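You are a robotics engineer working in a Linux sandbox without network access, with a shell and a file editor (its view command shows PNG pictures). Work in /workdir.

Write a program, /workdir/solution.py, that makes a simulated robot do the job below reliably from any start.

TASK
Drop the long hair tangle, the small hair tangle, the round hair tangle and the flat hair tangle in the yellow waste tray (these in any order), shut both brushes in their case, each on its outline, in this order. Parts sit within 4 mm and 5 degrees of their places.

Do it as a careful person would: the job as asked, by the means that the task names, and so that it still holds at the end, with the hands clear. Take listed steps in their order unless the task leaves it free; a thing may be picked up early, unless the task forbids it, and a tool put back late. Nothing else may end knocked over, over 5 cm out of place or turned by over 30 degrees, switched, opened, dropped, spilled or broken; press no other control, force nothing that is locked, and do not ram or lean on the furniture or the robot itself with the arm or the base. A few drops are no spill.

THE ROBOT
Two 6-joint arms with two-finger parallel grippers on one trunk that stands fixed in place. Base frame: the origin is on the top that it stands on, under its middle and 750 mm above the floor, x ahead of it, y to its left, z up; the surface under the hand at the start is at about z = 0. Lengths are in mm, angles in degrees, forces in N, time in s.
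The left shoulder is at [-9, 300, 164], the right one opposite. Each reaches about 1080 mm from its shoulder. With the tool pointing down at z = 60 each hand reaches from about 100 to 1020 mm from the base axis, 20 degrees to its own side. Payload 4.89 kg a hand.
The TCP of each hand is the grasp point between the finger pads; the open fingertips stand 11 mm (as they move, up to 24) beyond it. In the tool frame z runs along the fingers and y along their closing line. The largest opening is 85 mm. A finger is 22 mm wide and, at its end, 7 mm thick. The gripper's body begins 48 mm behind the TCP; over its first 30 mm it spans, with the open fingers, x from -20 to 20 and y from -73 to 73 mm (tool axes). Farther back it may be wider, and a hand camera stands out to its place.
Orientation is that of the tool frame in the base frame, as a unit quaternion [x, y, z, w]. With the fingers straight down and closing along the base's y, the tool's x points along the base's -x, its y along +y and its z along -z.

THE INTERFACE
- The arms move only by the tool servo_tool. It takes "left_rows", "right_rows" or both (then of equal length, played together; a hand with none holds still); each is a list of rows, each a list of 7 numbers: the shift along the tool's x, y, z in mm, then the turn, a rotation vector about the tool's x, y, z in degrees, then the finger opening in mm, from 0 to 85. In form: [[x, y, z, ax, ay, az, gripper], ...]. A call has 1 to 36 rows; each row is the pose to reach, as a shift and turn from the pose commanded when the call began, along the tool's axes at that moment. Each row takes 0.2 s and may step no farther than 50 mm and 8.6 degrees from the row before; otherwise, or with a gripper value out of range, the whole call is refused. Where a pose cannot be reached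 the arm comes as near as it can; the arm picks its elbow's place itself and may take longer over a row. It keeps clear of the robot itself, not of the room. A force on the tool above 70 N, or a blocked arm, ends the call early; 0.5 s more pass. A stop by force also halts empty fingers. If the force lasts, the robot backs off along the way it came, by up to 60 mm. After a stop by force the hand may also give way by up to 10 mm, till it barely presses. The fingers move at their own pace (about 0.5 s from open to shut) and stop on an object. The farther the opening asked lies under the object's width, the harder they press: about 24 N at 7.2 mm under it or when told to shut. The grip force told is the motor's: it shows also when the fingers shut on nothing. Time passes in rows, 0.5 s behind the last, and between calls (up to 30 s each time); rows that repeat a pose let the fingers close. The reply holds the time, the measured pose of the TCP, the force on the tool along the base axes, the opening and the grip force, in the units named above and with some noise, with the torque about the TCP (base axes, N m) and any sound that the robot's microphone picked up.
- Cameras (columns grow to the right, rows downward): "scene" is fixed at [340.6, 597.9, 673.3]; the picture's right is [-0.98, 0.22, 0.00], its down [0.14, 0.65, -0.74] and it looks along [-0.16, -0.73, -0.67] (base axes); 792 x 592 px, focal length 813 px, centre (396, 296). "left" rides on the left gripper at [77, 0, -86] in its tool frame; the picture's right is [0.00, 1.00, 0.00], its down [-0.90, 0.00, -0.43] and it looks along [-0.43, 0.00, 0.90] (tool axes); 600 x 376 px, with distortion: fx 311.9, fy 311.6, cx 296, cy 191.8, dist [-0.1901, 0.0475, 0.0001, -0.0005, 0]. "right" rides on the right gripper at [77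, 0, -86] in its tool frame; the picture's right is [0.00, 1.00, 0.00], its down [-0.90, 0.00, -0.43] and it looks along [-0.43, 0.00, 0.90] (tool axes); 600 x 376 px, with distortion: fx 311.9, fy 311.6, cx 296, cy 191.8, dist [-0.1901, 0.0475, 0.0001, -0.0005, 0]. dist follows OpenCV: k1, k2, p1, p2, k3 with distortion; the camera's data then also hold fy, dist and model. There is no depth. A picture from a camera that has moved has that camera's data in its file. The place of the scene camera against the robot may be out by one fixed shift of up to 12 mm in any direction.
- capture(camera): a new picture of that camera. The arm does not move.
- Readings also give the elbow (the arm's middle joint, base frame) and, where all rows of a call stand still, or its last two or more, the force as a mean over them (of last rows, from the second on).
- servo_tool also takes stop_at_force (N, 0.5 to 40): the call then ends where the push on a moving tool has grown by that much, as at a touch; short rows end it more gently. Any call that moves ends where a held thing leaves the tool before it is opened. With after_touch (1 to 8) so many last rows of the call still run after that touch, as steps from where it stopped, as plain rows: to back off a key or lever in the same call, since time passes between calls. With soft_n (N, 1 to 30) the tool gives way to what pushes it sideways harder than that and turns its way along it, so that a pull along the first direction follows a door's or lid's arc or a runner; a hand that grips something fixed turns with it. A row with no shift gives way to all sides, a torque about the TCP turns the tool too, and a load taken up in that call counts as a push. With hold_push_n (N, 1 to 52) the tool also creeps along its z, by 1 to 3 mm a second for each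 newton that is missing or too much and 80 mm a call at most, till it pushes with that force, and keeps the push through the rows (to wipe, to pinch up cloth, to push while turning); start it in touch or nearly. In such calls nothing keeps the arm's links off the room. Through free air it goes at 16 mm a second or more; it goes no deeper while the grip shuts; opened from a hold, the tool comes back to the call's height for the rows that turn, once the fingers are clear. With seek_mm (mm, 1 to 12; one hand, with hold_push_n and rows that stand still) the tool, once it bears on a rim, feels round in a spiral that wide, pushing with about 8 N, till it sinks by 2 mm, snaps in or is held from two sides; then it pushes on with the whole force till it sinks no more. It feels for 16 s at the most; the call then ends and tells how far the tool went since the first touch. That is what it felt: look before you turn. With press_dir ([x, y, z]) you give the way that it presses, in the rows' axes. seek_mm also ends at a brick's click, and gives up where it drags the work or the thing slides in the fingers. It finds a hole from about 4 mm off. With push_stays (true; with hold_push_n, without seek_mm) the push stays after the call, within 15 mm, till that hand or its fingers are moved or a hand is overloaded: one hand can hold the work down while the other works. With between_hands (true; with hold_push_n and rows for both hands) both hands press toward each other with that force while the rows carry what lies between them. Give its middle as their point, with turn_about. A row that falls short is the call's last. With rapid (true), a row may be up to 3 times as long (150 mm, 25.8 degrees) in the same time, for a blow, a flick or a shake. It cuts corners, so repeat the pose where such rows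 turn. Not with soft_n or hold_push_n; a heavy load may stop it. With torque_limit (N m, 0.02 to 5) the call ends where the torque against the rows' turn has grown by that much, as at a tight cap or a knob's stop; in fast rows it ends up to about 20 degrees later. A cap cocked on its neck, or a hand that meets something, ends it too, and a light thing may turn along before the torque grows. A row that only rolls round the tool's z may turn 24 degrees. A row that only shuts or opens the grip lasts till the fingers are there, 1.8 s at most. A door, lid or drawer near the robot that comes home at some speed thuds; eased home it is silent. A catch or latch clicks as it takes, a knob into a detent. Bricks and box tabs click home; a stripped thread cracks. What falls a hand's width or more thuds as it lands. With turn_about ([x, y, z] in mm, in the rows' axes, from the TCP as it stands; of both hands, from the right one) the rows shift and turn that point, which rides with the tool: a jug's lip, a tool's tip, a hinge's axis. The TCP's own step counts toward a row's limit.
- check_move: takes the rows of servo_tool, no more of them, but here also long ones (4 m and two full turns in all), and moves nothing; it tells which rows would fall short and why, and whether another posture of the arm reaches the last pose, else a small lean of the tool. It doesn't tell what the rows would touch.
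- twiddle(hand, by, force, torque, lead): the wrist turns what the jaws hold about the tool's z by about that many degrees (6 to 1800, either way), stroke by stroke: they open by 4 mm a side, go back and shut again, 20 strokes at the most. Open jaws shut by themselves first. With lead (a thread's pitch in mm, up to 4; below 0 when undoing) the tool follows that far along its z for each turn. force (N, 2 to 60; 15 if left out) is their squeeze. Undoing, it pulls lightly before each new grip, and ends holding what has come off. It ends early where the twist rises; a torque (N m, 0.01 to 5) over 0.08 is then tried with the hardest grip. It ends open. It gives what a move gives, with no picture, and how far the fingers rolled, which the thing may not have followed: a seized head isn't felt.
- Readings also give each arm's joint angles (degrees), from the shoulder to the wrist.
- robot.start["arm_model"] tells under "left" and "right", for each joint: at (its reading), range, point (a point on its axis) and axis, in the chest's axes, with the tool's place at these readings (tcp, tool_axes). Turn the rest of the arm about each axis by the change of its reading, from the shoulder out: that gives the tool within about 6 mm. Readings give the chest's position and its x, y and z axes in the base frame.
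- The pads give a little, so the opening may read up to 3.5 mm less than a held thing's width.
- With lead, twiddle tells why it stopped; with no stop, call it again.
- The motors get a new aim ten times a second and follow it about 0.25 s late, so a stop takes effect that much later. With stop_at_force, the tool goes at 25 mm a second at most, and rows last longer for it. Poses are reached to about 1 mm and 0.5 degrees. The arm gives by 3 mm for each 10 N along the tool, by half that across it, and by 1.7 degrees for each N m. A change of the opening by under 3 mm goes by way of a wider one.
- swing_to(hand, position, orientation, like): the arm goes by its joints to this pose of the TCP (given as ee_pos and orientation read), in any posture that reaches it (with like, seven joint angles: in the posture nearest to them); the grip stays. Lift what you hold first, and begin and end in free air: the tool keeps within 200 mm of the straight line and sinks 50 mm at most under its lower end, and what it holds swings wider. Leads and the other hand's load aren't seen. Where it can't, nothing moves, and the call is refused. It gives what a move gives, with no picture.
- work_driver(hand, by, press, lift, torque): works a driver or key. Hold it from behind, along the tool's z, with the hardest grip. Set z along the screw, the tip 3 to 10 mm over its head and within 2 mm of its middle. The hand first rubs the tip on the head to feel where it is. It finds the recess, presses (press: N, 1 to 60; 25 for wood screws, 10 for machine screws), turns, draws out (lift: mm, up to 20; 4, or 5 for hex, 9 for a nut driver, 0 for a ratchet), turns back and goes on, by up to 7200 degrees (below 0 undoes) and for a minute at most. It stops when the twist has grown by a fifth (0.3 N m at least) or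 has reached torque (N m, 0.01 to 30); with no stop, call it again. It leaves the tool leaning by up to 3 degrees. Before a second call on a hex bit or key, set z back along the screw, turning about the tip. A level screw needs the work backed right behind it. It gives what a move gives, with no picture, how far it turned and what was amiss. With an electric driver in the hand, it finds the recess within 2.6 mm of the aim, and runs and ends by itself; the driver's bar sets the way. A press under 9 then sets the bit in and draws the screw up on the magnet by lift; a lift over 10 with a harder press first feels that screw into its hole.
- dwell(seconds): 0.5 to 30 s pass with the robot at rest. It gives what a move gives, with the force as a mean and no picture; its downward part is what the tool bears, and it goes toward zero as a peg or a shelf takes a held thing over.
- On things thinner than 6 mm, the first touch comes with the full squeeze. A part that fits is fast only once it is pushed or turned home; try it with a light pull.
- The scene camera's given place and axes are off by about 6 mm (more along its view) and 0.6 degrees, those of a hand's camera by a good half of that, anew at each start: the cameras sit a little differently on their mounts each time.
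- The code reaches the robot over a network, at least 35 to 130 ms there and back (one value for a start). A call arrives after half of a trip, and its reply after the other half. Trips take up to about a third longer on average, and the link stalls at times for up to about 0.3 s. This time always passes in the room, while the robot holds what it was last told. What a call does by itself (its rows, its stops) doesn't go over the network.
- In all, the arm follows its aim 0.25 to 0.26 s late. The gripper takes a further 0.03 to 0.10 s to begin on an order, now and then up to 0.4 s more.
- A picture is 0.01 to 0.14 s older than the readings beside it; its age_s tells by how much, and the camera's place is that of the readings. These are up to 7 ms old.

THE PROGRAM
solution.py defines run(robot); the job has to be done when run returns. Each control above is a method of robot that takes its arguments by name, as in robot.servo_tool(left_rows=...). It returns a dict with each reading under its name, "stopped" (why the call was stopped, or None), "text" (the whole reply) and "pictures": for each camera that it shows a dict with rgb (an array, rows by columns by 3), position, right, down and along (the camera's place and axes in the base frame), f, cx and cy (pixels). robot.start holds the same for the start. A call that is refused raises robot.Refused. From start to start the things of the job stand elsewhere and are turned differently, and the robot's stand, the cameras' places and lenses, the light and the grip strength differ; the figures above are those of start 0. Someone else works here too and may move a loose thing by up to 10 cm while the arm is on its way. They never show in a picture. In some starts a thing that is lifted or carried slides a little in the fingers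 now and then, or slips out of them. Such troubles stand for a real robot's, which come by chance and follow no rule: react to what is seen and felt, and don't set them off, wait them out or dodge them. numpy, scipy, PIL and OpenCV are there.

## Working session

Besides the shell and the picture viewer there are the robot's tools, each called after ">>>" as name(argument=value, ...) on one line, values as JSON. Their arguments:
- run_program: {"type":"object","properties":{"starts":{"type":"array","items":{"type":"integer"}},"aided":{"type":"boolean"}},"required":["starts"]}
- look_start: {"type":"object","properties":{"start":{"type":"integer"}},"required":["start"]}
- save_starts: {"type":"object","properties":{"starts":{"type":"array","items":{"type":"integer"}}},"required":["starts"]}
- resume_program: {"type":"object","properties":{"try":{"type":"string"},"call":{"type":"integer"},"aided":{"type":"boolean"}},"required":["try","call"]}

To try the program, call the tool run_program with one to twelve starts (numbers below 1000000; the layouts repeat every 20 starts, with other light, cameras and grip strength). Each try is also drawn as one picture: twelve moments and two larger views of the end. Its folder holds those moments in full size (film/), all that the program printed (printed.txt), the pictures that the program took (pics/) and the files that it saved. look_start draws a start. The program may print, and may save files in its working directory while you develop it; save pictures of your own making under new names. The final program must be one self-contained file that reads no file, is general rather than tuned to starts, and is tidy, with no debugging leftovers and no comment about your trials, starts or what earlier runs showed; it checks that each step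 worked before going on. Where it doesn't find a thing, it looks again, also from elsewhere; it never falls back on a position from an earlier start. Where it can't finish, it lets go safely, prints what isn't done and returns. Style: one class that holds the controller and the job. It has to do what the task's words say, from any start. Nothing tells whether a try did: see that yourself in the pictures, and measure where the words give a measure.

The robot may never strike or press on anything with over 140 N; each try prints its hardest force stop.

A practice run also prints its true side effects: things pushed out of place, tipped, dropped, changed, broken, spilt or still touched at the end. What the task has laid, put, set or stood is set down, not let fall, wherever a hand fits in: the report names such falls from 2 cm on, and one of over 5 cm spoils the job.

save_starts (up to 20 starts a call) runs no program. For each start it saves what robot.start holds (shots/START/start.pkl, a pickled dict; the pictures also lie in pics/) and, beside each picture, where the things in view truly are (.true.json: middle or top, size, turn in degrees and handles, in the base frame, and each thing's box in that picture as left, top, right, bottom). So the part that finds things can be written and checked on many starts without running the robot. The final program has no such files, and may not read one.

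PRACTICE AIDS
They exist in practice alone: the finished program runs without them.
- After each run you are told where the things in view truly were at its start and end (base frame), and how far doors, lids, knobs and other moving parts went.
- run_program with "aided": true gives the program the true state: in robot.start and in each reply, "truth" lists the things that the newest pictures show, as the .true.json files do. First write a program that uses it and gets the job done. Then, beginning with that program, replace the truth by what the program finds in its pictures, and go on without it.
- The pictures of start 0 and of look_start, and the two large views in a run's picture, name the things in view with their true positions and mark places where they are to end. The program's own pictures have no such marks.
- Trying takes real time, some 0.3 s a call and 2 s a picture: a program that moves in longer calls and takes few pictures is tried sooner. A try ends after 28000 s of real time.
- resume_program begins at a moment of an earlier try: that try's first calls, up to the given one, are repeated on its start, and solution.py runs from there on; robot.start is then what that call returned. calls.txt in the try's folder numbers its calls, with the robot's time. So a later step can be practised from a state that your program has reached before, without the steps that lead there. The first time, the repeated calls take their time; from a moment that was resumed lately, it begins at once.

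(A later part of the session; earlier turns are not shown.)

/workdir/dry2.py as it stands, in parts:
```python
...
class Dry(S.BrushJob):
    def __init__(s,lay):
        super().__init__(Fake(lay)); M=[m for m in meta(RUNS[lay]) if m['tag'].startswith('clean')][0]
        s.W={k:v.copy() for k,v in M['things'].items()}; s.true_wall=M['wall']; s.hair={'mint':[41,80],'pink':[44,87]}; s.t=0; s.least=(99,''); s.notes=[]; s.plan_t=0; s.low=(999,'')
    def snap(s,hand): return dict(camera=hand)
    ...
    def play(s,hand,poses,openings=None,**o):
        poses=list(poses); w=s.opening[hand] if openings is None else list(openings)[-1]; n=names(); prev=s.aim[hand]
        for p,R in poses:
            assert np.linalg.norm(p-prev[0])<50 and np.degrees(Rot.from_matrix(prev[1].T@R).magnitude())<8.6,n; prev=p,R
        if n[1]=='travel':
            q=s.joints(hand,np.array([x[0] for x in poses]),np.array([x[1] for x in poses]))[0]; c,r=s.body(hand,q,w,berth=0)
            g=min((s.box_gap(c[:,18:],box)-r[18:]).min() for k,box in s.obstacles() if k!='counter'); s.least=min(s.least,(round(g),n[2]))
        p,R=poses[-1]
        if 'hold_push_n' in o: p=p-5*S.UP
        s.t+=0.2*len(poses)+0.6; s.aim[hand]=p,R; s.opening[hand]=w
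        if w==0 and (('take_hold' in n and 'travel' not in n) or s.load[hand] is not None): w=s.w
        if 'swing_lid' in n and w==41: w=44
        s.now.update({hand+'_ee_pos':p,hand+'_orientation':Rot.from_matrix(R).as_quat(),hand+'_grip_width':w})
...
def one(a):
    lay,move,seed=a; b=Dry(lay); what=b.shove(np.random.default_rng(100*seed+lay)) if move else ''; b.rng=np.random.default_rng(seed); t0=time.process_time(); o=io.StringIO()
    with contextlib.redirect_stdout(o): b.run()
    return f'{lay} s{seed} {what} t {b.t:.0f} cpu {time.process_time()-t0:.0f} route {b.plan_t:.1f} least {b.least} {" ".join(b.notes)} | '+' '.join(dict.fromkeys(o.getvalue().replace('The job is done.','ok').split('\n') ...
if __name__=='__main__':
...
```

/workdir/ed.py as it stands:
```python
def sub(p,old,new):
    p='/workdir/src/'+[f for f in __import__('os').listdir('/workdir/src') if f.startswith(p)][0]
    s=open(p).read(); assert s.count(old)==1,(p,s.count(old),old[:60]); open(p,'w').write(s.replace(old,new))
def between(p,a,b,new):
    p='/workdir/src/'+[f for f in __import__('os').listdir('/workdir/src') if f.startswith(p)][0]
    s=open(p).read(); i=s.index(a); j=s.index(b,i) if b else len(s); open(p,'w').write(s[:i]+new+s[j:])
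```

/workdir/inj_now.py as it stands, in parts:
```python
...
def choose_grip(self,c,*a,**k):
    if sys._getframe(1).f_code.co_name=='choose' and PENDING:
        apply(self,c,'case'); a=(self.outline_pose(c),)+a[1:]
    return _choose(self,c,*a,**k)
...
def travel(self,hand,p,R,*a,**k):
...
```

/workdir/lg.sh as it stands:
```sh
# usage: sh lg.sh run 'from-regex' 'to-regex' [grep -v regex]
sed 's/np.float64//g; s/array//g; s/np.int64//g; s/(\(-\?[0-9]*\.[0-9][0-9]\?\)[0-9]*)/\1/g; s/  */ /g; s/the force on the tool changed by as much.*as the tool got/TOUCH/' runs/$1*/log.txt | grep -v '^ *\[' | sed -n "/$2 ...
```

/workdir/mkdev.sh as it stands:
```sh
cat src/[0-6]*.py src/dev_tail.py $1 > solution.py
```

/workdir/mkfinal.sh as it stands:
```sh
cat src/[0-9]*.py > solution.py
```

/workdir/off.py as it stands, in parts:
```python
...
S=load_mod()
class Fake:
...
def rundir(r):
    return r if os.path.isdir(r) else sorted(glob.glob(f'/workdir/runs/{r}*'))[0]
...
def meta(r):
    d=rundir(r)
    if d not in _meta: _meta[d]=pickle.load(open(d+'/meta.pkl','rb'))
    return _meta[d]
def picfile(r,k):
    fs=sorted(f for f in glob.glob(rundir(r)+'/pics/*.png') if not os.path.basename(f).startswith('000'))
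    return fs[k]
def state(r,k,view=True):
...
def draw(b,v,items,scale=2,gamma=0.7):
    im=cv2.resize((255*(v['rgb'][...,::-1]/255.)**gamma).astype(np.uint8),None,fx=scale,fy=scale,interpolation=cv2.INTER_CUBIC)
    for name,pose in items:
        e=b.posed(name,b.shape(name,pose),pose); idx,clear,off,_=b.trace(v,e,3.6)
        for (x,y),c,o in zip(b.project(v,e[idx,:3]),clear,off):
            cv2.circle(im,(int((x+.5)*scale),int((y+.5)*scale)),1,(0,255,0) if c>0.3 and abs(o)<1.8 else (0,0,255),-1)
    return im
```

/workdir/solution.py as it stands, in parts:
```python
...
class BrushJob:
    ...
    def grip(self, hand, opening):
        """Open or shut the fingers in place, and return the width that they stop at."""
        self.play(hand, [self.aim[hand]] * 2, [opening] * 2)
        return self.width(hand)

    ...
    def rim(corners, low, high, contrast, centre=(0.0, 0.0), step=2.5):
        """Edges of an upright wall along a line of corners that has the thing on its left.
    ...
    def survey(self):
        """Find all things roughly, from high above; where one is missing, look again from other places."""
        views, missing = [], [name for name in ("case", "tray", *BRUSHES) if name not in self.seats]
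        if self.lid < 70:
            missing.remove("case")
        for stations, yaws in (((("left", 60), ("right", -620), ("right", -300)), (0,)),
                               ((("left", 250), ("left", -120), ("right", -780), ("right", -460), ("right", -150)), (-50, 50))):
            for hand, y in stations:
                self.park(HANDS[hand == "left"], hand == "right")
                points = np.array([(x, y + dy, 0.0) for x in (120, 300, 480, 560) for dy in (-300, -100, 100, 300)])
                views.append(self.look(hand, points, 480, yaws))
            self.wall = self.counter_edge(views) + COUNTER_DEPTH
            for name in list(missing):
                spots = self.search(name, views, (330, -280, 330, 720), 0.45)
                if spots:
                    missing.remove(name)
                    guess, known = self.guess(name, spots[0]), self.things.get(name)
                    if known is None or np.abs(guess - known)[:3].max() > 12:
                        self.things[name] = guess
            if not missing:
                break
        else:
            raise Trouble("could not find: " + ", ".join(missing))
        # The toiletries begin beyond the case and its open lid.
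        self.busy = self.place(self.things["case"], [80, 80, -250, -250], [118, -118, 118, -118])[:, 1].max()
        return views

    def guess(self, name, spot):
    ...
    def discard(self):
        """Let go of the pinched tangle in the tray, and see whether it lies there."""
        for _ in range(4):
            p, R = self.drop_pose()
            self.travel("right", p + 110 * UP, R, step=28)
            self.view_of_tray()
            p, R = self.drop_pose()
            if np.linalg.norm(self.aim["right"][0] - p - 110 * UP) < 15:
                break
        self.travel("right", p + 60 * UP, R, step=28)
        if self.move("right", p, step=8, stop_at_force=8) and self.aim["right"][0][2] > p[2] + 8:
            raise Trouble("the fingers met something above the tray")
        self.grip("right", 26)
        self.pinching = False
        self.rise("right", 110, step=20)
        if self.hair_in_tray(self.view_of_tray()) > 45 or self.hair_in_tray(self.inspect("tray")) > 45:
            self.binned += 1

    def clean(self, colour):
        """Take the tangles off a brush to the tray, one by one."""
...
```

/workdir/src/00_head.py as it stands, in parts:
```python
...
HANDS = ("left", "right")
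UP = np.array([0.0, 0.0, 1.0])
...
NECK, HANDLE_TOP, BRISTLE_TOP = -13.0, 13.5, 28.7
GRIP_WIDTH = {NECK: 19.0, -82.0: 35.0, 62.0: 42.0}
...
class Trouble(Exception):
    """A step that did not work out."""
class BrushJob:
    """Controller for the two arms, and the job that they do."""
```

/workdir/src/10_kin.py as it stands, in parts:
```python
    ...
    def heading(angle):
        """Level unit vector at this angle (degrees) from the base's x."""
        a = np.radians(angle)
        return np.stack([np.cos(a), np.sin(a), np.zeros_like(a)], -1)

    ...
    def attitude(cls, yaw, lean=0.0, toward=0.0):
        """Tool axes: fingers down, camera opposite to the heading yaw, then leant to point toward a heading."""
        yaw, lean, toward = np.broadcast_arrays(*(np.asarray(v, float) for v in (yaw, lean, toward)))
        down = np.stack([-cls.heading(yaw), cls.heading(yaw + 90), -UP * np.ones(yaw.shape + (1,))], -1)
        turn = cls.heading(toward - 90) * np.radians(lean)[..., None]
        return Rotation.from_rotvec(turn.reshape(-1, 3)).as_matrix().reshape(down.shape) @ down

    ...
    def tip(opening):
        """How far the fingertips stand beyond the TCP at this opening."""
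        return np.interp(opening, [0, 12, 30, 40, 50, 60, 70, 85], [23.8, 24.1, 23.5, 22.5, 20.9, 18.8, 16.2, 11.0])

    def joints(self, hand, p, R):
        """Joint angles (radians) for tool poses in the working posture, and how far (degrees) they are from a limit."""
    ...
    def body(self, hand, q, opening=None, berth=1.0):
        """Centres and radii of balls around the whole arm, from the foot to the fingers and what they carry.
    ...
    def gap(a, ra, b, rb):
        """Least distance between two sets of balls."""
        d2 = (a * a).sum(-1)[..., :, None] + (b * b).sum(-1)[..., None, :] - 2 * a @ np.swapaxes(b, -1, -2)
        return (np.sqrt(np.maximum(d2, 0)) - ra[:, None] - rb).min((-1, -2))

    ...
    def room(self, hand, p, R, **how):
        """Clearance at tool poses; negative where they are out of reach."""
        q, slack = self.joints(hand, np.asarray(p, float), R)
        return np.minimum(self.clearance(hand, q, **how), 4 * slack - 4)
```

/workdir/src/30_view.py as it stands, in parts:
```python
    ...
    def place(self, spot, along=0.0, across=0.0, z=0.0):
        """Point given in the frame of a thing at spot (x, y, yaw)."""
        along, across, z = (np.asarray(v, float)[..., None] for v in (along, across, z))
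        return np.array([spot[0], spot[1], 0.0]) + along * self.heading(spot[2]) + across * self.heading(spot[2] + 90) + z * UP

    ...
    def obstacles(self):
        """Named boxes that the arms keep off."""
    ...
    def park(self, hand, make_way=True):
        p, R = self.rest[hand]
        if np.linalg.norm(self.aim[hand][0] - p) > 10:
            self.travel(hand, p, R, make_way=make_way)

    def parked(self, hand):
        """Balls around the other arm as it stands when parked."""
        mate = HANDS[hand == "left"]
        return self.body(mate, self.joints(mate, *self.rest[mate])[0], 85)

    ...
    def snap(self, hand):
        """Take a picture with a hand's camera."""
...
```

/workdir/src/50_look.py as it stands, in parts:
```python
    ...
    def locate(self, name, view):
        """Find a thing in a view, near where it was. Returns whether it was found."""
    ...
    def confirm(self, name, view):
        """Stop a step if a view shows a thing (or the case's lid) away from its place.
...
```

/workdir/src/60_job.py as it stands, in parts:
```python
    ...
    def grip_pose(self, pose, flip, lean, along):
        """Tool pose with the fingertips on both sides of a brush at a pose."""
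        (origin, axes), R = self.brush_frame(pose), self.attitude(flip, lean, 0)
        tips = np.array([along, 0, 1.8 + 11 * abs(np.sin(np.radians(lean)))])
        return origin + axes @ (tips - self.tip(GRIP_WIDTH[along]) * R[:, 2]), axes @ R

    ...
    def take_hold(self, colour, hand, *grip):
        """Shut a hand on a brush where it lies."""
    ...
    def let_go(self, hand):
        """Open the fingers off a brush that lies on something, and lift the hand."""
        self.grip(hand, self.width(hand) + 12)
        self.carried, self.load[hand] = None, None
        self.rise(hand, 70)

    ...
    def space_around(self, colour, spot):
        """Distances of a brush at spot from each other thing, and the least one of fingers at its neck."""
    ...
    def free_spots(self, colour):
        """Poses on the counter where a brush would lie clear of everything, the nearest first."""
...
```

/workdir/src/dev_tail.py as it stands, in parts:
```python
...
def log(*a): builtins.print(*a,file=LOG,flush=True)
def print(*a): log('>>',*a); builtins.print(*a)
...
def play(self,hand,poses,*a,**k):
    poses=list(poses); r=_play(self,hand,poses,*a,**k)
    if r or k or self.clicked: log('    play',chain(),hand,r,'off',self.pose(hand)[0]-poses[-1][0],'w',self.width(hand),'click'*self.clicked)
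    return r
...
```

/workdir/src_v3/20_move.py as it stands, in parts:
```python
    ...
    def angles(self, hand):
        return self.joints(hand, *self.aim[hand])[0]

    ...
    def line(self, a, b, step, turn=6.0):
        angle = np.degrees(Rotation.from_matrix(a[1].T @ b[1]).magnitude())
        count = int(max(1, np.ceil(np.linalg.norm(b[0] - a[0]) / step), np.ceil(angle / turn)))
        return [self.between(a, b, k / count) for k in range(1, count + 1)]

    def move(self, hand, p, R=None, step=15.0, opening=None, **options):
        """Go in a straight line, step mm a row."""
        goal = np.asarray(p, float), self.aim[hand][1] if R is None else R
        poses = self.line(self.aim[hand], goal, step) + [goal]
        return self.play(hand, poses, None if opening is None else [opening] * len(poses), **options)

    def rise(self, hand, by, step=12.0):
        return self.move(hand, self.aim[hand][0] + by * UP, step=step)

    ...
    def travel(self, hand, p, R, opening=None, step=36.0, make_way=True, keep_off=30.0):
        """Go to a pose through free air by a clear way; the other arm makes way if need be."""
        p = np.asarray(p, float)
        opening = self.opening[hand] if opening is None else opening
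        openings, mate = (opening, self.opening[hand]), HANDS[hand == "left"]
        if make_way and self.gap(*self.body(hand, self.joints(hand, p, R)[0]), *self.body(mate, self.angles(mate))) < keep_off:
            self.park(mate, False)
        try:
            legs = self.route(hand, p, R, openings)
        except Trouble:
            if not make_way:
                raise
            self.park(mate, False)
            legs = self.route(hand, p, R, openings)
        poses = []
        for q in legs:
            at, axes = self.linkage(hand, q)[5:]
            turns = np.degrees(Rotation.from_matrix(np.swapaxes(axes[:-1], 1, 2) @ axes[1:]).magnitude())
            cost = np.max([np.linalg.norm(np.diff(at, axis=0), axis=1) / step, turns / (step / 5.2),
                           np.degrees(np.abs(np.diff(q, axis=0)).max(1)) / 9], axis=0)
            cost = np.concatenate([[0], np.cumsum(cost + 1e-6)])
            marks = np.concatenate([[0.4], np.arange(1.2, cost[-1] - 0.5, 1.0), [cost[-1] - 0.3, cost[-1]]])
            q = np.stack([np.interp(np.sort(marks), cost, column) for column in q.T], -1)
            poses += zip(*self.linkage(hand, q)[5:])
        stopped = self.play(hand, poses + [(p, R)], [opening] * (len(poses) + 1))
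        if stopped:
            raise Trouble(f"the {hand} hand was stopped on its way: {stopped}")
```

```bash
cd /workdir; python3 - <<'E'
from ed import *
sub('20','''        openings, mate = (opening, self.opening[hand]), HANDS[hand == "left"]
        if make_way and self.gap(*self.body(hand, self.joints(hand, p, R)[0]), *self.body(mate, self.angles(mate))) < keep_off:
            self.park(mate, False)
''','''        openings, mate = (opening, self.opening[hand]), HANDS[hand == "left"]
        arrived = self.body(hand, self.joints(hand, p, R)[0], opening)
        make_way = make_way and self.gap(*arrived, *self.parked(hand)) > 0
        if make_way and self.gap(*arrived, *self.body(mate, self.angles(mate))) < keep_off:
            self.park(mate, False)
        if self.gap(*arrived, *self.body(mate, self.angles(mate))) < 0:
            raise Trouble(f"the {mate} arm is in the way")
''')
s=open('dry2.py').read()
s=s.replace("        p,R=poses[-1]\n","""        mate=S.HANDS[hand=='left']; q=s.joints(hand,np.array([x[0] for x in poses]),np.array([x[1] for x in poses]))[0]
        s.mate=min(s.mate,(round(s.gap(*s.body(hand,q,w),*s.body(mate,s.angles(mate))).min()),n[2]))
        p,R=poses[-1]
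""").replace("s.low=(999,'')","s.mate=(999,'')").replace("least {b.least}","least {b.least} mate {b.mate}")
open('dry2.py','w').write(s)
E
for r in 036_start60008 036_start60017; do cat runs/$r/printed.txt; grep -n -B8 -m1 'no way to slide' runs/$r/log.txt | sed 's/np.float64//g; s/array//g' | cut -c1-200; done
```

```text
INJ hair dropped at [ 481. -398.  202.]
Setback: injected: held thing left.
INJ pink dropped at 0.84 [ 364. -265.   75.]
Setback: injected: held thing left.
Setback: found no way to slide the pink brush clear.
Setback: found no way to slide the pink brush clear.
Setback: found no way to slide the pink brush clear.
Setback: found no way to slide the pink brush clear.
Giving up: too many setbacks.
Not done: the pink brush is not on its outline; the case is not shut.
seats [array([ 0.8, -0.7,  0.1])]
268-     fit pink -> (([ 347.67, -287.21,  190.35,    0.  ,    0.  ]), 199, (0.6335750826110124))
269-     fit pink -> (([ 347.32, -285.3 ,  192.97,    0.  ,    0.  ]), 199, (0.4935432224282919))
270-     fit pink -> (([ 349.53, -287.73,  190.79,   11.82,   -8.01]), 139, (0.34257146072039785))
271-     fit pink -> (([ 377.07, -278.78,   12.56,    0.  ,    0.  ]), 199, (0.6854527311938633))
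272-     fit pink -> (([ 377.09, -278.81,   12.54,    0.  ,    0.  ]), 199, (0.6919753435344864))
273-     fit pink -> (([ 377.07, -278.78,   12.56,    0.  ,    0.  ]), 199, (0.6854527311938633))
274-     fit pink -> (([ 377.51, -282.27,    6.17,    8.13,  -10.83]), 139, (0.26111703019056975))
275-490 slide_clear pink
276:   ! slide_clear found no way to slide the pink brush clear {'left': (85.0, [399.8, 299.8, 419.1]), 'right': (84.7, [386.9, -310.7, 116.6])}
INJ hair dropped at [ 487. -497.  202.]
Setback: injected: held thing left.
INJ pink dropped at 0.68 [ 369. -398.   75.]
Setback: injected: held thing left.
Setback: found no way to slide the pink brush clear.
Setback: found no way to slide the pink brush clear.
Setback: found no way to slide the pink brush clear.
Setback: found no way to slide the pink brush clear.
Giving up: too many setbacks.
Not done: the pink brush is not on its outline; the case is not shut.
seats [array([ 0.1,  0.6, -0. ])]
231-     search case -> [((396.0), (-296.0), np.int64(-112))]
232-     search tray -> [((364.0), (-704.0), np.int64(-100)), ((372.0), (-708.0), np.int64(-32))]
233-     search pink -> [((380.0), (-408.0), np.int64(-28)), ((252.0), (-340.0), np.int64(152)), ((356.0), (-392.0), np.int64(148))]
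234-480 stow pink
235-480 inspect pink
236-    pic 51 right stow/inspect/inspect
237-     fit pink -> (([ 378.35, -410.75,  -28.93,    0.  ,    0.  ]), 199, (0.926150244957641))
238-489 slide_clear pink
239:   ! slide_clear found no way to slide the pink brush clear {'left': (85.3, [399.8, 300.0, 417.9]), 'right': (84.9, [398.4, -380.9, 115.4])}
```

```bash
cd /workdir; cat > t14.py <<'E'
from off import *
import itertools
ims=[]
for r,k in (('036_start60008',None),('036_start60017',51)):
    M=meta(r)
    if k is None: k=max(i for i,m in enumerate(M) if m['tag'].startswith('stow/inspect'))
    k=max(i for i,m in enumerate(M) if m['tag'].startswith('stow/inspect'))
    b,v=state(r,k); b.locate('pink',v); print(r,k,b.things,b.wall)
    ims.append(draw(b,v,[('pink',b.things['pink'])],scale=1.3))
    here=b.things['pink']; print(b.space_around('pink',here),[n for n,_ in b.obstacles()])
    now=b.space_around('pink',here)[0]; options=[]
    for way, far in itertools.product(range(0, 360, 20), (30, 55, 80)):
        steps = [here + k * far * np.append(b.heading(way), (0, 0)) for k in (0.25, 0.5, 0.75, 1)]
        spaces = [b.space_around('pink', spot) for spot in steps]
        if all((brush >= np.minimum(now - 2, 5)).all() for brush, _ in spaces) and steps[-1][0] > here[0] - 20:
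            options.append((min(spaces[-1][0].min(), spaces[-1][1], 25) - 0.05 * far, steps[-1]))
    print(len(options))
    for al in (-82,-13,62):
        for flip in (0,180):
            p,R=b.grip_pose(here,flip,0,al); print(al,flip,b.room('right',p,R,opening=S.GRIP_WIDTH[al]+16,touch=('pink','counter'),other=False).round(1),b.room('right',p,R,opening=S.GRIP_WIDTH[al]+16,touch=('pink','counter','case'),other=False).round(1))
cv2.imwrite('v/a.png',np.hstack(ims))
E
python3 t14.py
```

```text
036_start60008 64 {'case': array([ 356.51, -184.39,  -78.93,    0.  ,  176.  ]), 'tray': array([ 350.1 , -620.99,  -90.06,    0.  ,    0.  ]), 'pink': array([ 376.81, -279.16,   12.53,    0.  ,    0.  ])} 638.0
(array([ -9.65, 150.08, 234.87,  87.35, 242.07, 337.08, 487.08, 637.08, 139.57]), np.float64(-7.98660508357716)) ['counter', 'case', 'case', 'case', 'case', 'tray', 'pink', 'pink', 'toiletries', 'toiletries', 'toiletries']
19
-82 0 -16.6 8.1
-82 180 -16.6 8.1
-13 0 -10.4 6.7
-13 180 -10.4 6.7
62 0 -19.2 6.1
62 180 -19.2 6.1
036_start60017 63 {'case': array([ 398.24, -297.05, -110.33,    0.  ,  176.  ]), 'tray': array([ 361.97, -701.22, -102.42,    0.  ,    0.  ]), 'pink': array([ 378.39, -410.53,  -28.93,    0.  ,    0.  ])} 646.0
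(array([  0.37, 160.09, 244.88, 109.3 , 175.01, 342.54, 492.54, 642.54, 156.08]), np.float64(5.30373077646081)) ['counter', 'case', 'case', 'case', 'case', 'tray', 'pink', 'pink', 'toiletries', 'toiletries', 'toiletries']
16
-82 0 -14.9 -4.7
-82 180 -14.9 -4.7
-13 0 -2.5 6.7
-13 180 -2.5 0.2
62 0 -2.0 6.1
62 180 -5.0 -5.0
```

View /workdir/v/a.png

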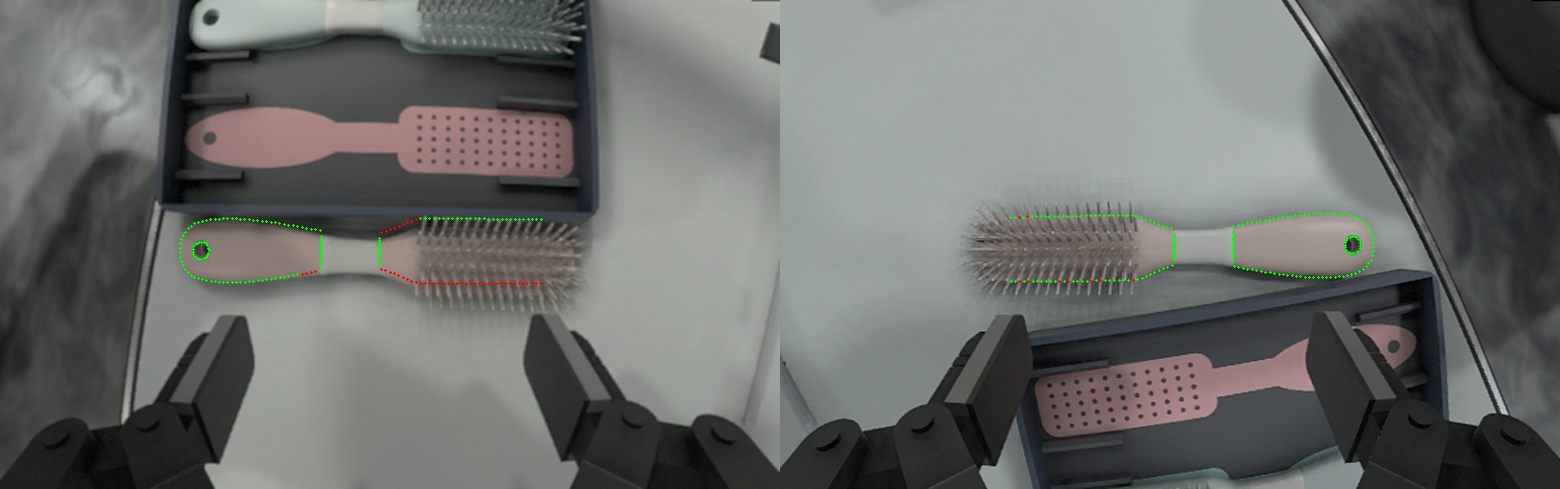

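```bash
cd /workdir; cat mkexp.sh; cat exp.py | head -40; grep -n 'capture' runs/036_start60008/calls.txt | sed -n 50,56p; grep -n 'pic 5[0-3] ' runs/036_start60008/log.txt;  grep -n 'capture' runs/036_start60017/calls.txt | sed -n 50,54p
```

```text
cat src/00_head.py src/10_kin.py src/20_move.py src/30_view.py src/dev_base.py exp.py > solution.py
def run(robot):
    b=BrushJob(robot); b.wall=590; out=[]; rng=np.random.default_rng(1)
    for L,lean,tw in (([300,-250,130],30,-90),([380,-450,130],40,-120),([330,-150,130],18,-60),([330,-330,130],30,-30)):
        b.wall=590
        try: b.park('right'); b.travel('left',L,b.attitude(tw+180,lean,tw),0)
        except Trouble as e: print(L,e); continue
        b.wall=900
        p0,R0=b.aim['right']; n=0; qL=b.angles('left'); BL=b.body('left',qL,0)
        def rows(poses): return [[*map(float,R0.T@(p-p0)),*map(float,Rotation.from_matrix(R0.T@R).as_rotvec(degrees=True)),85] for p,R in poses]
        while n<150:
            P=np.array(L)+rng.uniform([-50,-120,-40],[220,150,200]); R=b.attitude(rng.uniform(-180,180),rng.choice([0,0,0,25]),rng.uniform(-180,180))
            ps=P+np.arange(240,-1,-10.)[:,None]*b.heading(rng.uniform(-110,0))
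            q,sl=b.joints('right',ps,R); room=b.gap(*b.body('right',q,85),*BL); own=b.clearance('right',q,85,other=False)
            q0=b.angles('right')
            if room[0]<70 or room.min()>5 or sl.min()<3 or own.min()<10 or abs(q[0,5]-q0[5])>2.9: continue
            pre=[b.linkage('right',q0+(q[0]-q0)*k)[5:] for k in (.25,.5,.75)]
            try: o=robot.check_move(right_rows=rows(pre+[(p,R) for p in ps]))
            except Exception as e: continue
            out.append((ps,R,o['text'],qL)); n+=1
    pickle.dump(out,open('chk.pkl','wb'))
199:199 471.5 s capture
202:202 477.6 s capture
204:204 480.8 s capture
206:206 489.9 s capture
210:210 513.8 s capture
213:213 519.9 s capture
215:215 523.0 s capture
250:    pic 50 right survey
251:    pic 51 right survey
257:    pic 52 right stow/inspect/inspect
281:    pic 53 left survey
204:204 476.6 s capture
206:206 480.0 s capture
208:208 489.5 s capture
211:211 507.6 s capture
214:214 513.7 s capture
```

```bash
cd /workdir; python3 - <<'E'
from ed import *
between('60','    def slide_clear(self','    def free_spots(self','''    def slide(self, colour, goal):
        """Grip a brush and slide it along the counter to a goal. Returns whether a hand had room for that."""
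        choice = self.choose_grip(colour, goal, alongs=tuple(GRIP_WIDTH))
        if choice:
            self.take_hold(colour, *choice)
            self.move(choice[0], self.grip_pose(goal, *choice[1:])[0], step=5, stop_at_force=8)
            self.things[colour] = goal
            self.let_go(choice[0])
        return bool(choice)

    def drag(self, colour, goal):
        """Draw a brush to a goal with two fingertips pressed on its handle. Returns whether a hand had room for that."""
        start, end = (self.place(spot, -48, 0, HANDLE_TOP + self.tip(50)) for spot in (self.things[colour], goal))
        for hand, R in itertools.product(HANDS[::-1], self.attitude(goal[2] + np.array([90, -90]))):
            if self.room(hand, [start, end], R, opening=50, touch=(colour, "counter"), other=self.parked(hand)).min() > 0:
                self.travel(hand, start + 70 * UP, R, 50)
                self.confirm(colour, self.snap(hand))
                self.move(hand, start + 2 * UP, step=10, stop_at_force=6)
                self.play(hand, [self.aim[hand]] * 6 + self.line((start, R), (end, R), 5), hold_push_n=5)
                self.things[colour] = goal
                self.rise(hand, 70)
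                return True
        return False

    def slide_clear(self, colour):
        """Slide a brush out from under the lid, or from close beside another thing."""
        here = self.things[colour]
        now, options = self.space_around(colour, here)[0], []
        for way, far in itertools.product(range(0, 360, 20), (30, 55, 80)):
            steps = [here + k * far * np.append(self.heading(way), (0, 0)) for k in (0.25, 0.5, 0.75, 1)]
            spaces = [self.space_around(colour, spot) for spot in steps]
            if all((brush >= np.minimum(now - 2, 5)).all() for brush, _ in spaces) and steps[-1][0] > here[0] - 20:
                options.append((min(spaces[-1][0].min(), spaces[-1][1], 25) - 0.05 * far, steps[-1]))
        goals = [goal for _, goal in sorted(options, key=lambda option: -option[0])[:12]]
        if not any(shift(colour, goal) for shift in (self.slide, self.drag) for goal in goals):
            raise Trouble(f"found no way to slide the {colour} brush clear")

''')
E
cat > mkres.py <<'E'
"""python3 mkres.py RUN K 'code' : dev build that takes up the job's state at picture K of RUN; prints the call number to resume from"""
import sys,pickle,base64,subprocess
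from off import *
r,k,code=sys.argv[1],int(sys.argv[2]),sys.argv[3]
d=rundir(r); M={a:b for a,b in meta(r)[k].items() if a not in('view','truth')}
st=Fake(int(d.split('start')[-1])).start
st={a:b for a,b in st.items() if a not in('text','truth')}
st['pictures']={c:dict(p,rgb=None,shape=p['rgb'].shape) for c,p in st['pictures'].items()}
blob=base64.b64encode(pickle.dumps((st,M))).decode()
open('res_now.py','w').write(f'''

import base64
def run(robot):
    st,M=pickle.loads(base64.b64decode("{blob}"))
    for p in st['pictures'].values(): p['rgb']=np.zeros(p['shape'],np.uint8)
    class F: start=st
    b=BrushJob(F); b.robot=robot; b.now.update(robot.start)
    b.things=M['things']; b.seats=M['seats']; b.mount_error=M['err']; b.white=M['white']; b.wall=M['wall']; b.busy=M['busy']; b.aim=dict(M['pose'])
    for h in HANDS:
        b.opening[h]=min(85,M['w'][h]); b.now[h+'_ee_pos']=M['pose'][h][0]; b.now[h+'_orientation']=Rotation.from_matrix(M['pose'][h][1]).as_quat(); b.now[h+'_grip_width']=M['w'][h]
    try:
        {code}
    finally: log(b.things,b.seats)
''')
subprocess.run('sh mkdev.sh res_now.py',shell=True)
print(os.path.basename(d),[l.split()[0] for l in open(d+'/calls.txt') if 'capture' in l][k])
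E
python3 mkres.py 036_start60008 52 "b.attempt(b.stow,'pink',tries=2)"
```

```text
036_start60008 206
```

>>> resume_program(try="036_start60008", call=206)

```text
start 60008: the program ran to its end; ended at 543 s after 26 calls; force stops 0; side effects: none; picture: runs/039_start60008/film.png
truly, at the start (base frame, mm): long hair tangle middle [407.0, -449.0, 32.0]; waste tray top [349.0, -621.0, 4.0], turned -90.0 degrees; small hair tangle middle [450.0, -455.0, 32.0]; round hair tangle middle [345.0, -329.0, 32.0]; flat hair tangle middle [306.0, -337.0, 32.0]; brush case middle [355.0, -185.0, 12.0], turned -79.0 degrees; mint hairbrush middle [266.0, -341.0, 14.0], turned 8.0 degrees; pink hairbrush middle [362.0, -454.0, 14.0], turned 0.0 degrees; brush case lid middle [324.0, -24.0, 15.0], turned to 176.0 degrees (shut 0.0, open 176.0); yellow waste tray middle [349.0, -621.0, 18.0], turned -90.0 degrees; old toothbrush middle [260.0, 165.0, 8.0], turned -10.0 degrees; lilac hairbrush middle [306.0, 310.0, 14.0], turned 3.0 degrees
truly, at the end (base frame, mm): long hair tangle middle [383.0, -598.0, 9.0]; waste tray top [349.0, -621.0, 4.0], turned -90.0 degrees; small hair tangle middle [306.0, -615.0, 8.0]; round hair tangle middle [348.0, -627.0, 9.0]; brush case middle [355.0, -185.0, 12.0], turned -79.0 degrees; mint hairbrush middle [347.0, -151.0, 19.0], turned 12.0 degrees; pink hairbrush middle [362.0, -220.0, 19.0], turned 11.0 degrees; brush case lid middle [324.0, -24.0, 15.0], turned to 176.0 degrees (shut 0.0, open 176.0); plastic cup middle [405.0, 400.0, 50.0], turned -90.0 degrees; yellow waste tray middle [349.0, -621.0, 18.0], turned -90.0 degrees; lilac hairbrush middle [306.0, 310.0, 14.0], turned 3.0 degrees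; old toothbrush middle [260.0, 165.0, 8.0], turned -10.0 degrees
truly, parts that move: brush case lid turns from 0 (shut) to 176 (open) degrees: 176 at the start, 176 to 176 on the way, 176 at the end
```

```bash
cd /workdir; sed 's/np.float64//g; s/array//g' runs/039*/log.txt | cut -c1-200; python3 mkres.py 036_start60017 51 "b.attempt(b.stow,'pink',tries=2)"
```

```text
485 stow pink
485 inspect pink
    pic 0 right stow/inspect
     fit pink -> (([ 372.69, -283.73,    8.83,    0.  ,    0.  ]), 199, (0.8119597524458255))
486 slide_clear pink
    pic 1 right stow/slide_clear/<genexpr>/drag
     agree (199, (0.8252981104762295))
    play stow/slide_clear/<genexpr>/drag/move right None off [-0.76 -0.5  -0.8 ] w 50.6 
    play stow/slide_clear/<genexpr>/drag right None off [-0.17 -0.26 -0.3 ] w 50.8 
512 inspect pink
    pic 2 right stow/inspect
     fit pink -> (([ 377.84, -311.48,   10.59,    0.  ,    0.  ]), 199, (0.919426769325547))
514 inspect case right
    pic 3 right stow/inspect
     fit case -> (([ 356.06, -184.31,  -78.87,    0.  ,  176.  ]), 557, (0.8851591905765952))
518 carry pink [ 362.81 -218.65   11.13    4.      0.  ] ('right', 0, 0, -13.0)
    pic 4 right stow/carry/take_hold
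     fit pink -> (([ 377.04, -311.42,   10.51,    0.  ,    0.  ]), 199, (0.8130271045009673))
     agree (193, (0.8127369548908508))
    play stow/carry/take_hold/move right None off [ 0.44  0.19 -0.37] w 35.2 
     grip right -> 21.4
    pic 5 right stow/carry
     agree (192, (0.8484750650714717))
     fit pink -> (([ 361.88, -218.53,   10.53,   49.83,    0.  ]), 91, (0.9268125002590651))
     landing_pose right -> (([ 350.96, -221.54,   29.67]), ([[-0.98, -0.2 ,  0.  ],
       [-0.2 ,  0.98, -0.  ],
       [-0.  , -0.  , -1.  ]]))
    play stow/carry/move right stopped in row 13 (right hand): the force on the tool changed by as much as was asked; the commanded pose now lies on the row's line, as far along as the tool got off [-
     grip right -> 33.5
539 inspect pink
    pic 6 right stow/inspect
     fit pink -> (([ 363.16, -218.72,   11.1 ,    4.  ,    0.  ]), 139, (0.9655027448705747))
     fit case -> (([ 355.39, -183.31,  -78.72,    0.  ,  176.  ]), 262, (0.9784578812958977))
     relative [ 363.16 -218.72   11.1     4.      0.  ] -> [ 0.69 -1.25 -0.18  4.    0.  ]
     relative [ 363.16 -218.72   11.1     4.      0.  ] -> [36.25  0.69 89.82  4.    0.  ]
{'case': ([ 355.39, -183.31,  -78.72,    0.  ,  176.  ]), 'tray': ([ 350.1 , -620.99,  -90.06,    0.  ,    0.  ])} {'mint': ([-34.16,  -0.74,  90.11,   4.  ,   0.  ]), 'pink': ([36.25,  0.69, 89.82,  
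036_start60017 208
```

>>> resume_program(try="036_start60017", call=208)

```text
start 60017: the program ran to its end; ended at 544 s after 25 calls; force stops 0; side effects: none; picture: runs/040_start60017/film.png
truly, at the start (base frame, mm): long hair tangle middle [405.0, -569.0, 32.0]; waste tray top [361.0, -701.0, 4.0], turned -103.0 degrees; small hair tangle middle [446.0, -580.0, 32.0]; round hair tangle middle [339.0, -482.0, 32.0]; flat hair tangle middle [299.0, -484.0, 32.0]; brush case middle [398.0, -296.0, 12.0], turned -110.0 degrees; mint hairbrush middle [259.0, -481.0, 14.0], turned -1.0 degrees; pink hairbrush middle [360.0, -568.0, 14.0], turned -7.0 degrees; brush case lid middle [455.0, -143.0, 15.0], turned to 176.0 degrees (shut 0.0, open 176.0); yellow waste tray middle [361.0, -701.0, 18.0], turned -103.0 degrees; old toothbrush middle [260.0, 65.0, 8.0], turned -10.0 degrees; brush-cleaning rake middle [251.0, 130.0, 7.0], turned 10.0 degrees
truly, at the end (base frame, mm): long hair tangle middle [395.0, -683.0, 9.0]; waste tray top [361.0, -701.0, 4.0], turned -103.0 degrees; small hair tangle middle [338.0, -676.0, 8.0]; round hair tangle middle [323.0, -709.0, 10.0]; flat hair tangle middle [386.0, -733.0, 8.0]; brush case middle [398.0, -296.0, 12.0], turned -110.0 degrees; mint hairbrush middle [411.0, -264.0, 19.0], turned -20.0 degrees; pink hairbrush middle [386.0, -330.0, 19.0], turned -20.0 degrees; brush case lid middle [455.0, -143.0, 15.0], turned to 176.0 degrees (shut 0.0, open 176.0); yellow waste tray middle [361.0, -701.0, 18.0], turned -103.0 degrees; plastic cup middle [405.0, 300.0, 50.0], turned -90.0 degrees; hair dryer middle [467.0, 412.0, 35.0], turned -90.0 degrees; lilac hairbrush middle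 [306.0, 210.0, 14.0], turned 3.0 degrees; sponge middle [250.0, 300.0, 16.0]
truly, parts that move: brush case lid turns from 0 (shut) to 176 (open) degrees: 176 at the start, 176 to 176 on the way, 176 at the end
```

```bash
cd /workdir; ls runs/039*/film; grep -n 'hair_in_tray\|hair_on\|INJ\|loose_hair' runs/036_start60008/log.txt | sed 's/np.float64//g; s/array//g' | cut -c1-150; (time python3 dry2.py 0 0) 2>&1 | tail -30
```

```text
00_0s.png
01_33s.png
02_54s.png
03_94s.png
04_124s.png
05_147s.png
06_200s.png
07_242s.png
08_307s.png
09_382s.png
10_452s.png
11_543s.png
24:     hair_on mint -> [(41.928176795580136), (78.04980842911878)]
39:     hair_on mint -> [(41.158620689655294), (77.4392523364486)]
52:>> INJ hair dropped at [ 481. -398.  202.]
70:     hair_in_tray -> 0
74:     hair_in_tray -> 0
79:     hair_on mint -> [(40.78064516129025)]
107:     hair_in_tray -> 141
111:     hair_on mint -> []
117:     hair_on pink -> [(44.49033391915646), (86.0560344827586)]
135:     hair_in_tray -> 213
140:     hair_on pink -> [(44.29845626071987)]
159:     hair_in_tray -> 865
163:     hair_on pink -> []
166:     loose_hair [ 346.   -620.18    0.  ] -> []
168:     loose_hair [ 516.   -620.18    0.  ] -> []
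170:     loose_hair [ 346.   -430.18    0.  ] -> []
172:     loose_hair [ 516.   -430.18    0.  ] -> [([ 481.82, -400.56,    5.  ])]
174:     loose_hair [ 481.82 -400.56    5.  ] -> [([ 482.01, -400.  ,    5.  ]), ([ 500.82, -405.34,    5.  ]), ([ 468.73, -387.65,    5.  ])]
188:     hair_in_tray -> 0
192:     hair_in_tray -> 424
242:>> INJ pink dropped at 0.84 [ 364. -265.   75.]
0 s0  t 359 cpu 31 route 3.6 least (22, 'carry') mate (27, 'hold_down') sto sto | ok 
1 s0  t 350 cpu 27 route 1.4 least (22, 'carry') mate (12, 'hold_down') sto sto | ok 
2 s0  t 353 cpu 38 route 5.9 least (22, 'carry') mate (11, 'swing_lid') sto sto | ok 
3 s0  t 338 cpu 26 route 0.1 least (22, 'carry') mate (26, 'hold_down') sto sto | ok 
4 s0  t 412 cpu 128 route 0.1 least (22, 'carry') mate (21, 'pinch') lay lay sto sto | ok 
5 s0  t 384 cpu 62 route 11.2 least (22, 'carry') mate (16, 'hold_down') lay sto sto | ok 
6 s0  t 358 cpu 24 route 0.1 least (22, 'carry') mate (13, 'pinch') sto sto | ok 
7 s0  t 374 cpu 52 route 0.1 least (22, 'carry') mate (30, 'pinch') lay sto sto | ok 
8 s0  t 368 cpu 42 route 0.5 least (22, 'carry') mate (22, 'hold_down') lay sto sto | ok 
9 s0  t 361 cpu 29 route 2.1 least (22, 'carry') mate (23, 'hold_down') sto sto | ok 
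10 s0  t 374 cpu 28 route 1.4 least (22, 'carry') mate (4, 'take_hold') sto sto | ok 
11 s0  t 385 cpu 53 route 1.2 least (22, 'carry') mate (17, 'hold_down') lay sto sto | ok 
12 s0  t 357 cpu 21 route 2.0 least (22, 'carry') mate (11, 'pinch') sto sto | ok 
13 s0  t 375 cpu 44 route 7.5 least (22, 'carry') mate (13, 'pinch') sli sto sto | ok 
14 s0  t 350 cpu 21 route 0.1 least (22, 'carry') mate (17, 'hold_down') sto sto | ok 
15 s0  t 345 cpu 25 route 1.8 least (22, 'carry') mate (25, 'hold_down') sto sto | ok 
16 s0  t 350 cpu 28 route 4.4 least (22, 'carry') mate (22, 'hold_down') sto sto | ok 
17 s0  t 370 cpu 35 route 0.1 least (22, 'carry') mate (12, 'pinch') lay sto sto | ok 
18 s0  t 380 cpu 31 route 4.3 least (22, 'carry') mate (23, 'park') sto sto | ok 
19 s0  t 352 cpu 22 route 0.1 least (22, 'carry') mate (26, 'hold_down') sto sto | ok 

real	6m36.725s
user	12m7.086s
sys	0m40.080s
```

```bash
cd /workdir; sed -n 160,196p runs/036_start60008/log.txt | sed 's/np.float64//g; s/array//g' | cut -c1-170; python3 - <<'E'
from off import *
M=meta('036_start60008')
ks=[i for i,m in enumerate(M) if 'gather/discard' in m['tag']]; print(ks)
ims=[cv2.imread(picfile('036_start60008',k)) for k in ks[-3:]]
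cv2.imwrite('v/a.png',np.hstack(ims))
E
```

```text
343 inspect pink
    pic 32 right clean/hair_to_pluck/inspect/inspect
     fit pink -> (([ 364.14, -453.03,    0.03,    0.  ,    0.  ]), 199, (0.9327651273559509))
     hair_on pink -> []
347 gather
    pic 33 right gather/loose_tangle/around
     loose_hair [ 346.   -620.18    0.  ] -> []
    pic 34 right gather/loose_tangle/around
     loose_hair [ 516.   -620.18    0.  ] -> []
    pic 35 right gather/loose_tangle/around
     loose_hair [ 346.   -430.18    0.  ] -> []
    pic 36 right gather/loose_tangle/around
     loose_hair [ 516.   -430.18    0.  ] -> [([ 481.82, -400.56,    5.  ])]
    pic 37 right gather/loose_tangle/around
     loose_hair [ 481.82 -400.56    5.  ] -> [([ 482.01, -400.  ,    5.  ]), ([ 500.82, -405.34,    5.  ]), ([ 468.73, -387.65,    5.  ])]
367 pinch [ 480.97 -405.91   24.3 ] [[-0.17 -0.98  0.  ]
 [-0.98  0.17  0.  ]
 [ 0.    0.   -1.  ]] 75
    play gather/pick_up_tangle/pinch/move right None off [ 0.23 -1.19  0.5 ] w 50.6 
    play gather/pick_up_tangle/pinch/move right None off [ 0.13 -0.59  0.  ] w 50.6 
     grip right -> 3.0
382 discard
    pic 38 right gather/discard/discard/view_of_tray
     fit tray -> (([ 356.35, -621.35,  -90.43,    0.  ,    0.  ]), 92, (0.9178823015291501))
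    play gather/discard/discard/move right None off [-0.18  0.19 -0.5 ] w 3.0 
     grip right -> 26.1
    pic 39 right gather/discard/discard/view_of_tray
     fit tray -> (([ 355.5 , -621.51,  -90.48,    0.  ,    0.  ]), 87, (0.8580040053815944))
     hair_in_tray -> 0
396 inspect tray
    pic 40 right gather/discard/discard/inspect/inspect
     fit tray -> (([ 350.1 , -620.99,  -90.06,    0.  ,    0.  ]), 133, (0.9668737606754213))
     hair_in_tray -> 424
398 stow mint
398 inspect mint
    pic 41 right stow/inspect/inspect
     fit mint -> (([ 410.39, -347.57,    1.1 ,    0.  ,    0.  ]), 199, (0.9138890620945928))
[38, 39, 40]
```

View /workdir/v/a.png

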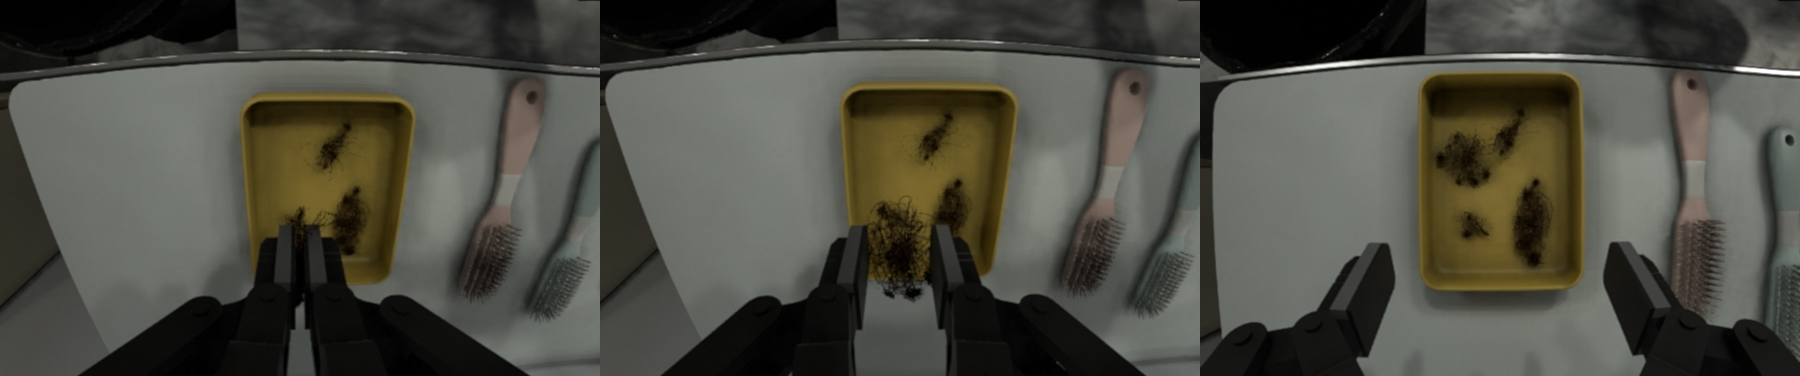

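```bash
cd /workdir; python3 - <<'E'
from ed import *
sub('60','''        self.grip("right", 26)
        self.pinching = False
        self.rise("right", 110, step=20)
''','''        self.grip("right", 26)
        self.pinching = False
        # A tangle springs back and may cling to the fingers, so they open wider once they are above the rim.
        self.rise("right", 35)
        self.grip("right", 60)
        self.rise("right", 75, step=20)
''')
sub('50','''[118, -118, 118, -118])[:, 1].max()
        return views
''','''[118, -118, 118, -118])[:, 1].max()
''')
E
sh mkfinal.sh; cp -r src src_v4; python3 -m pyflakes solution.py 2>&1 | head; awk 'length>140' solution.py | wc -l; python3 - <<'E'
import re,ast
s=open('/workdir/solution.py').read()
t=ast.parse(s)
for n in ast.walk(t):
    if isinstance(n,ast.FunctionDef) and len(re.findall(r'\b'+n.name+r'\b',s))<2: print('unused',n.name)
for n in t.body:
    if isinstance(n,ast.Assign):
        for x in ast.walk(n.targets[0]):
            if isinstance(x,ast.Name) and len(re.findall(r'\b'+x.id+r'\b',s))<2: print('unused',x.id)
print(len(s.splitlines()))
E
grep -n -i 'start\b\|trial\|run[s ]' solution.py | grep '#\|"""'
```

```text
python3.13: No module named pyflakes
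1
unused __init__
1418
230:        """Run one hand through poses, a row each. Returns why it was stopped, or None."""
```

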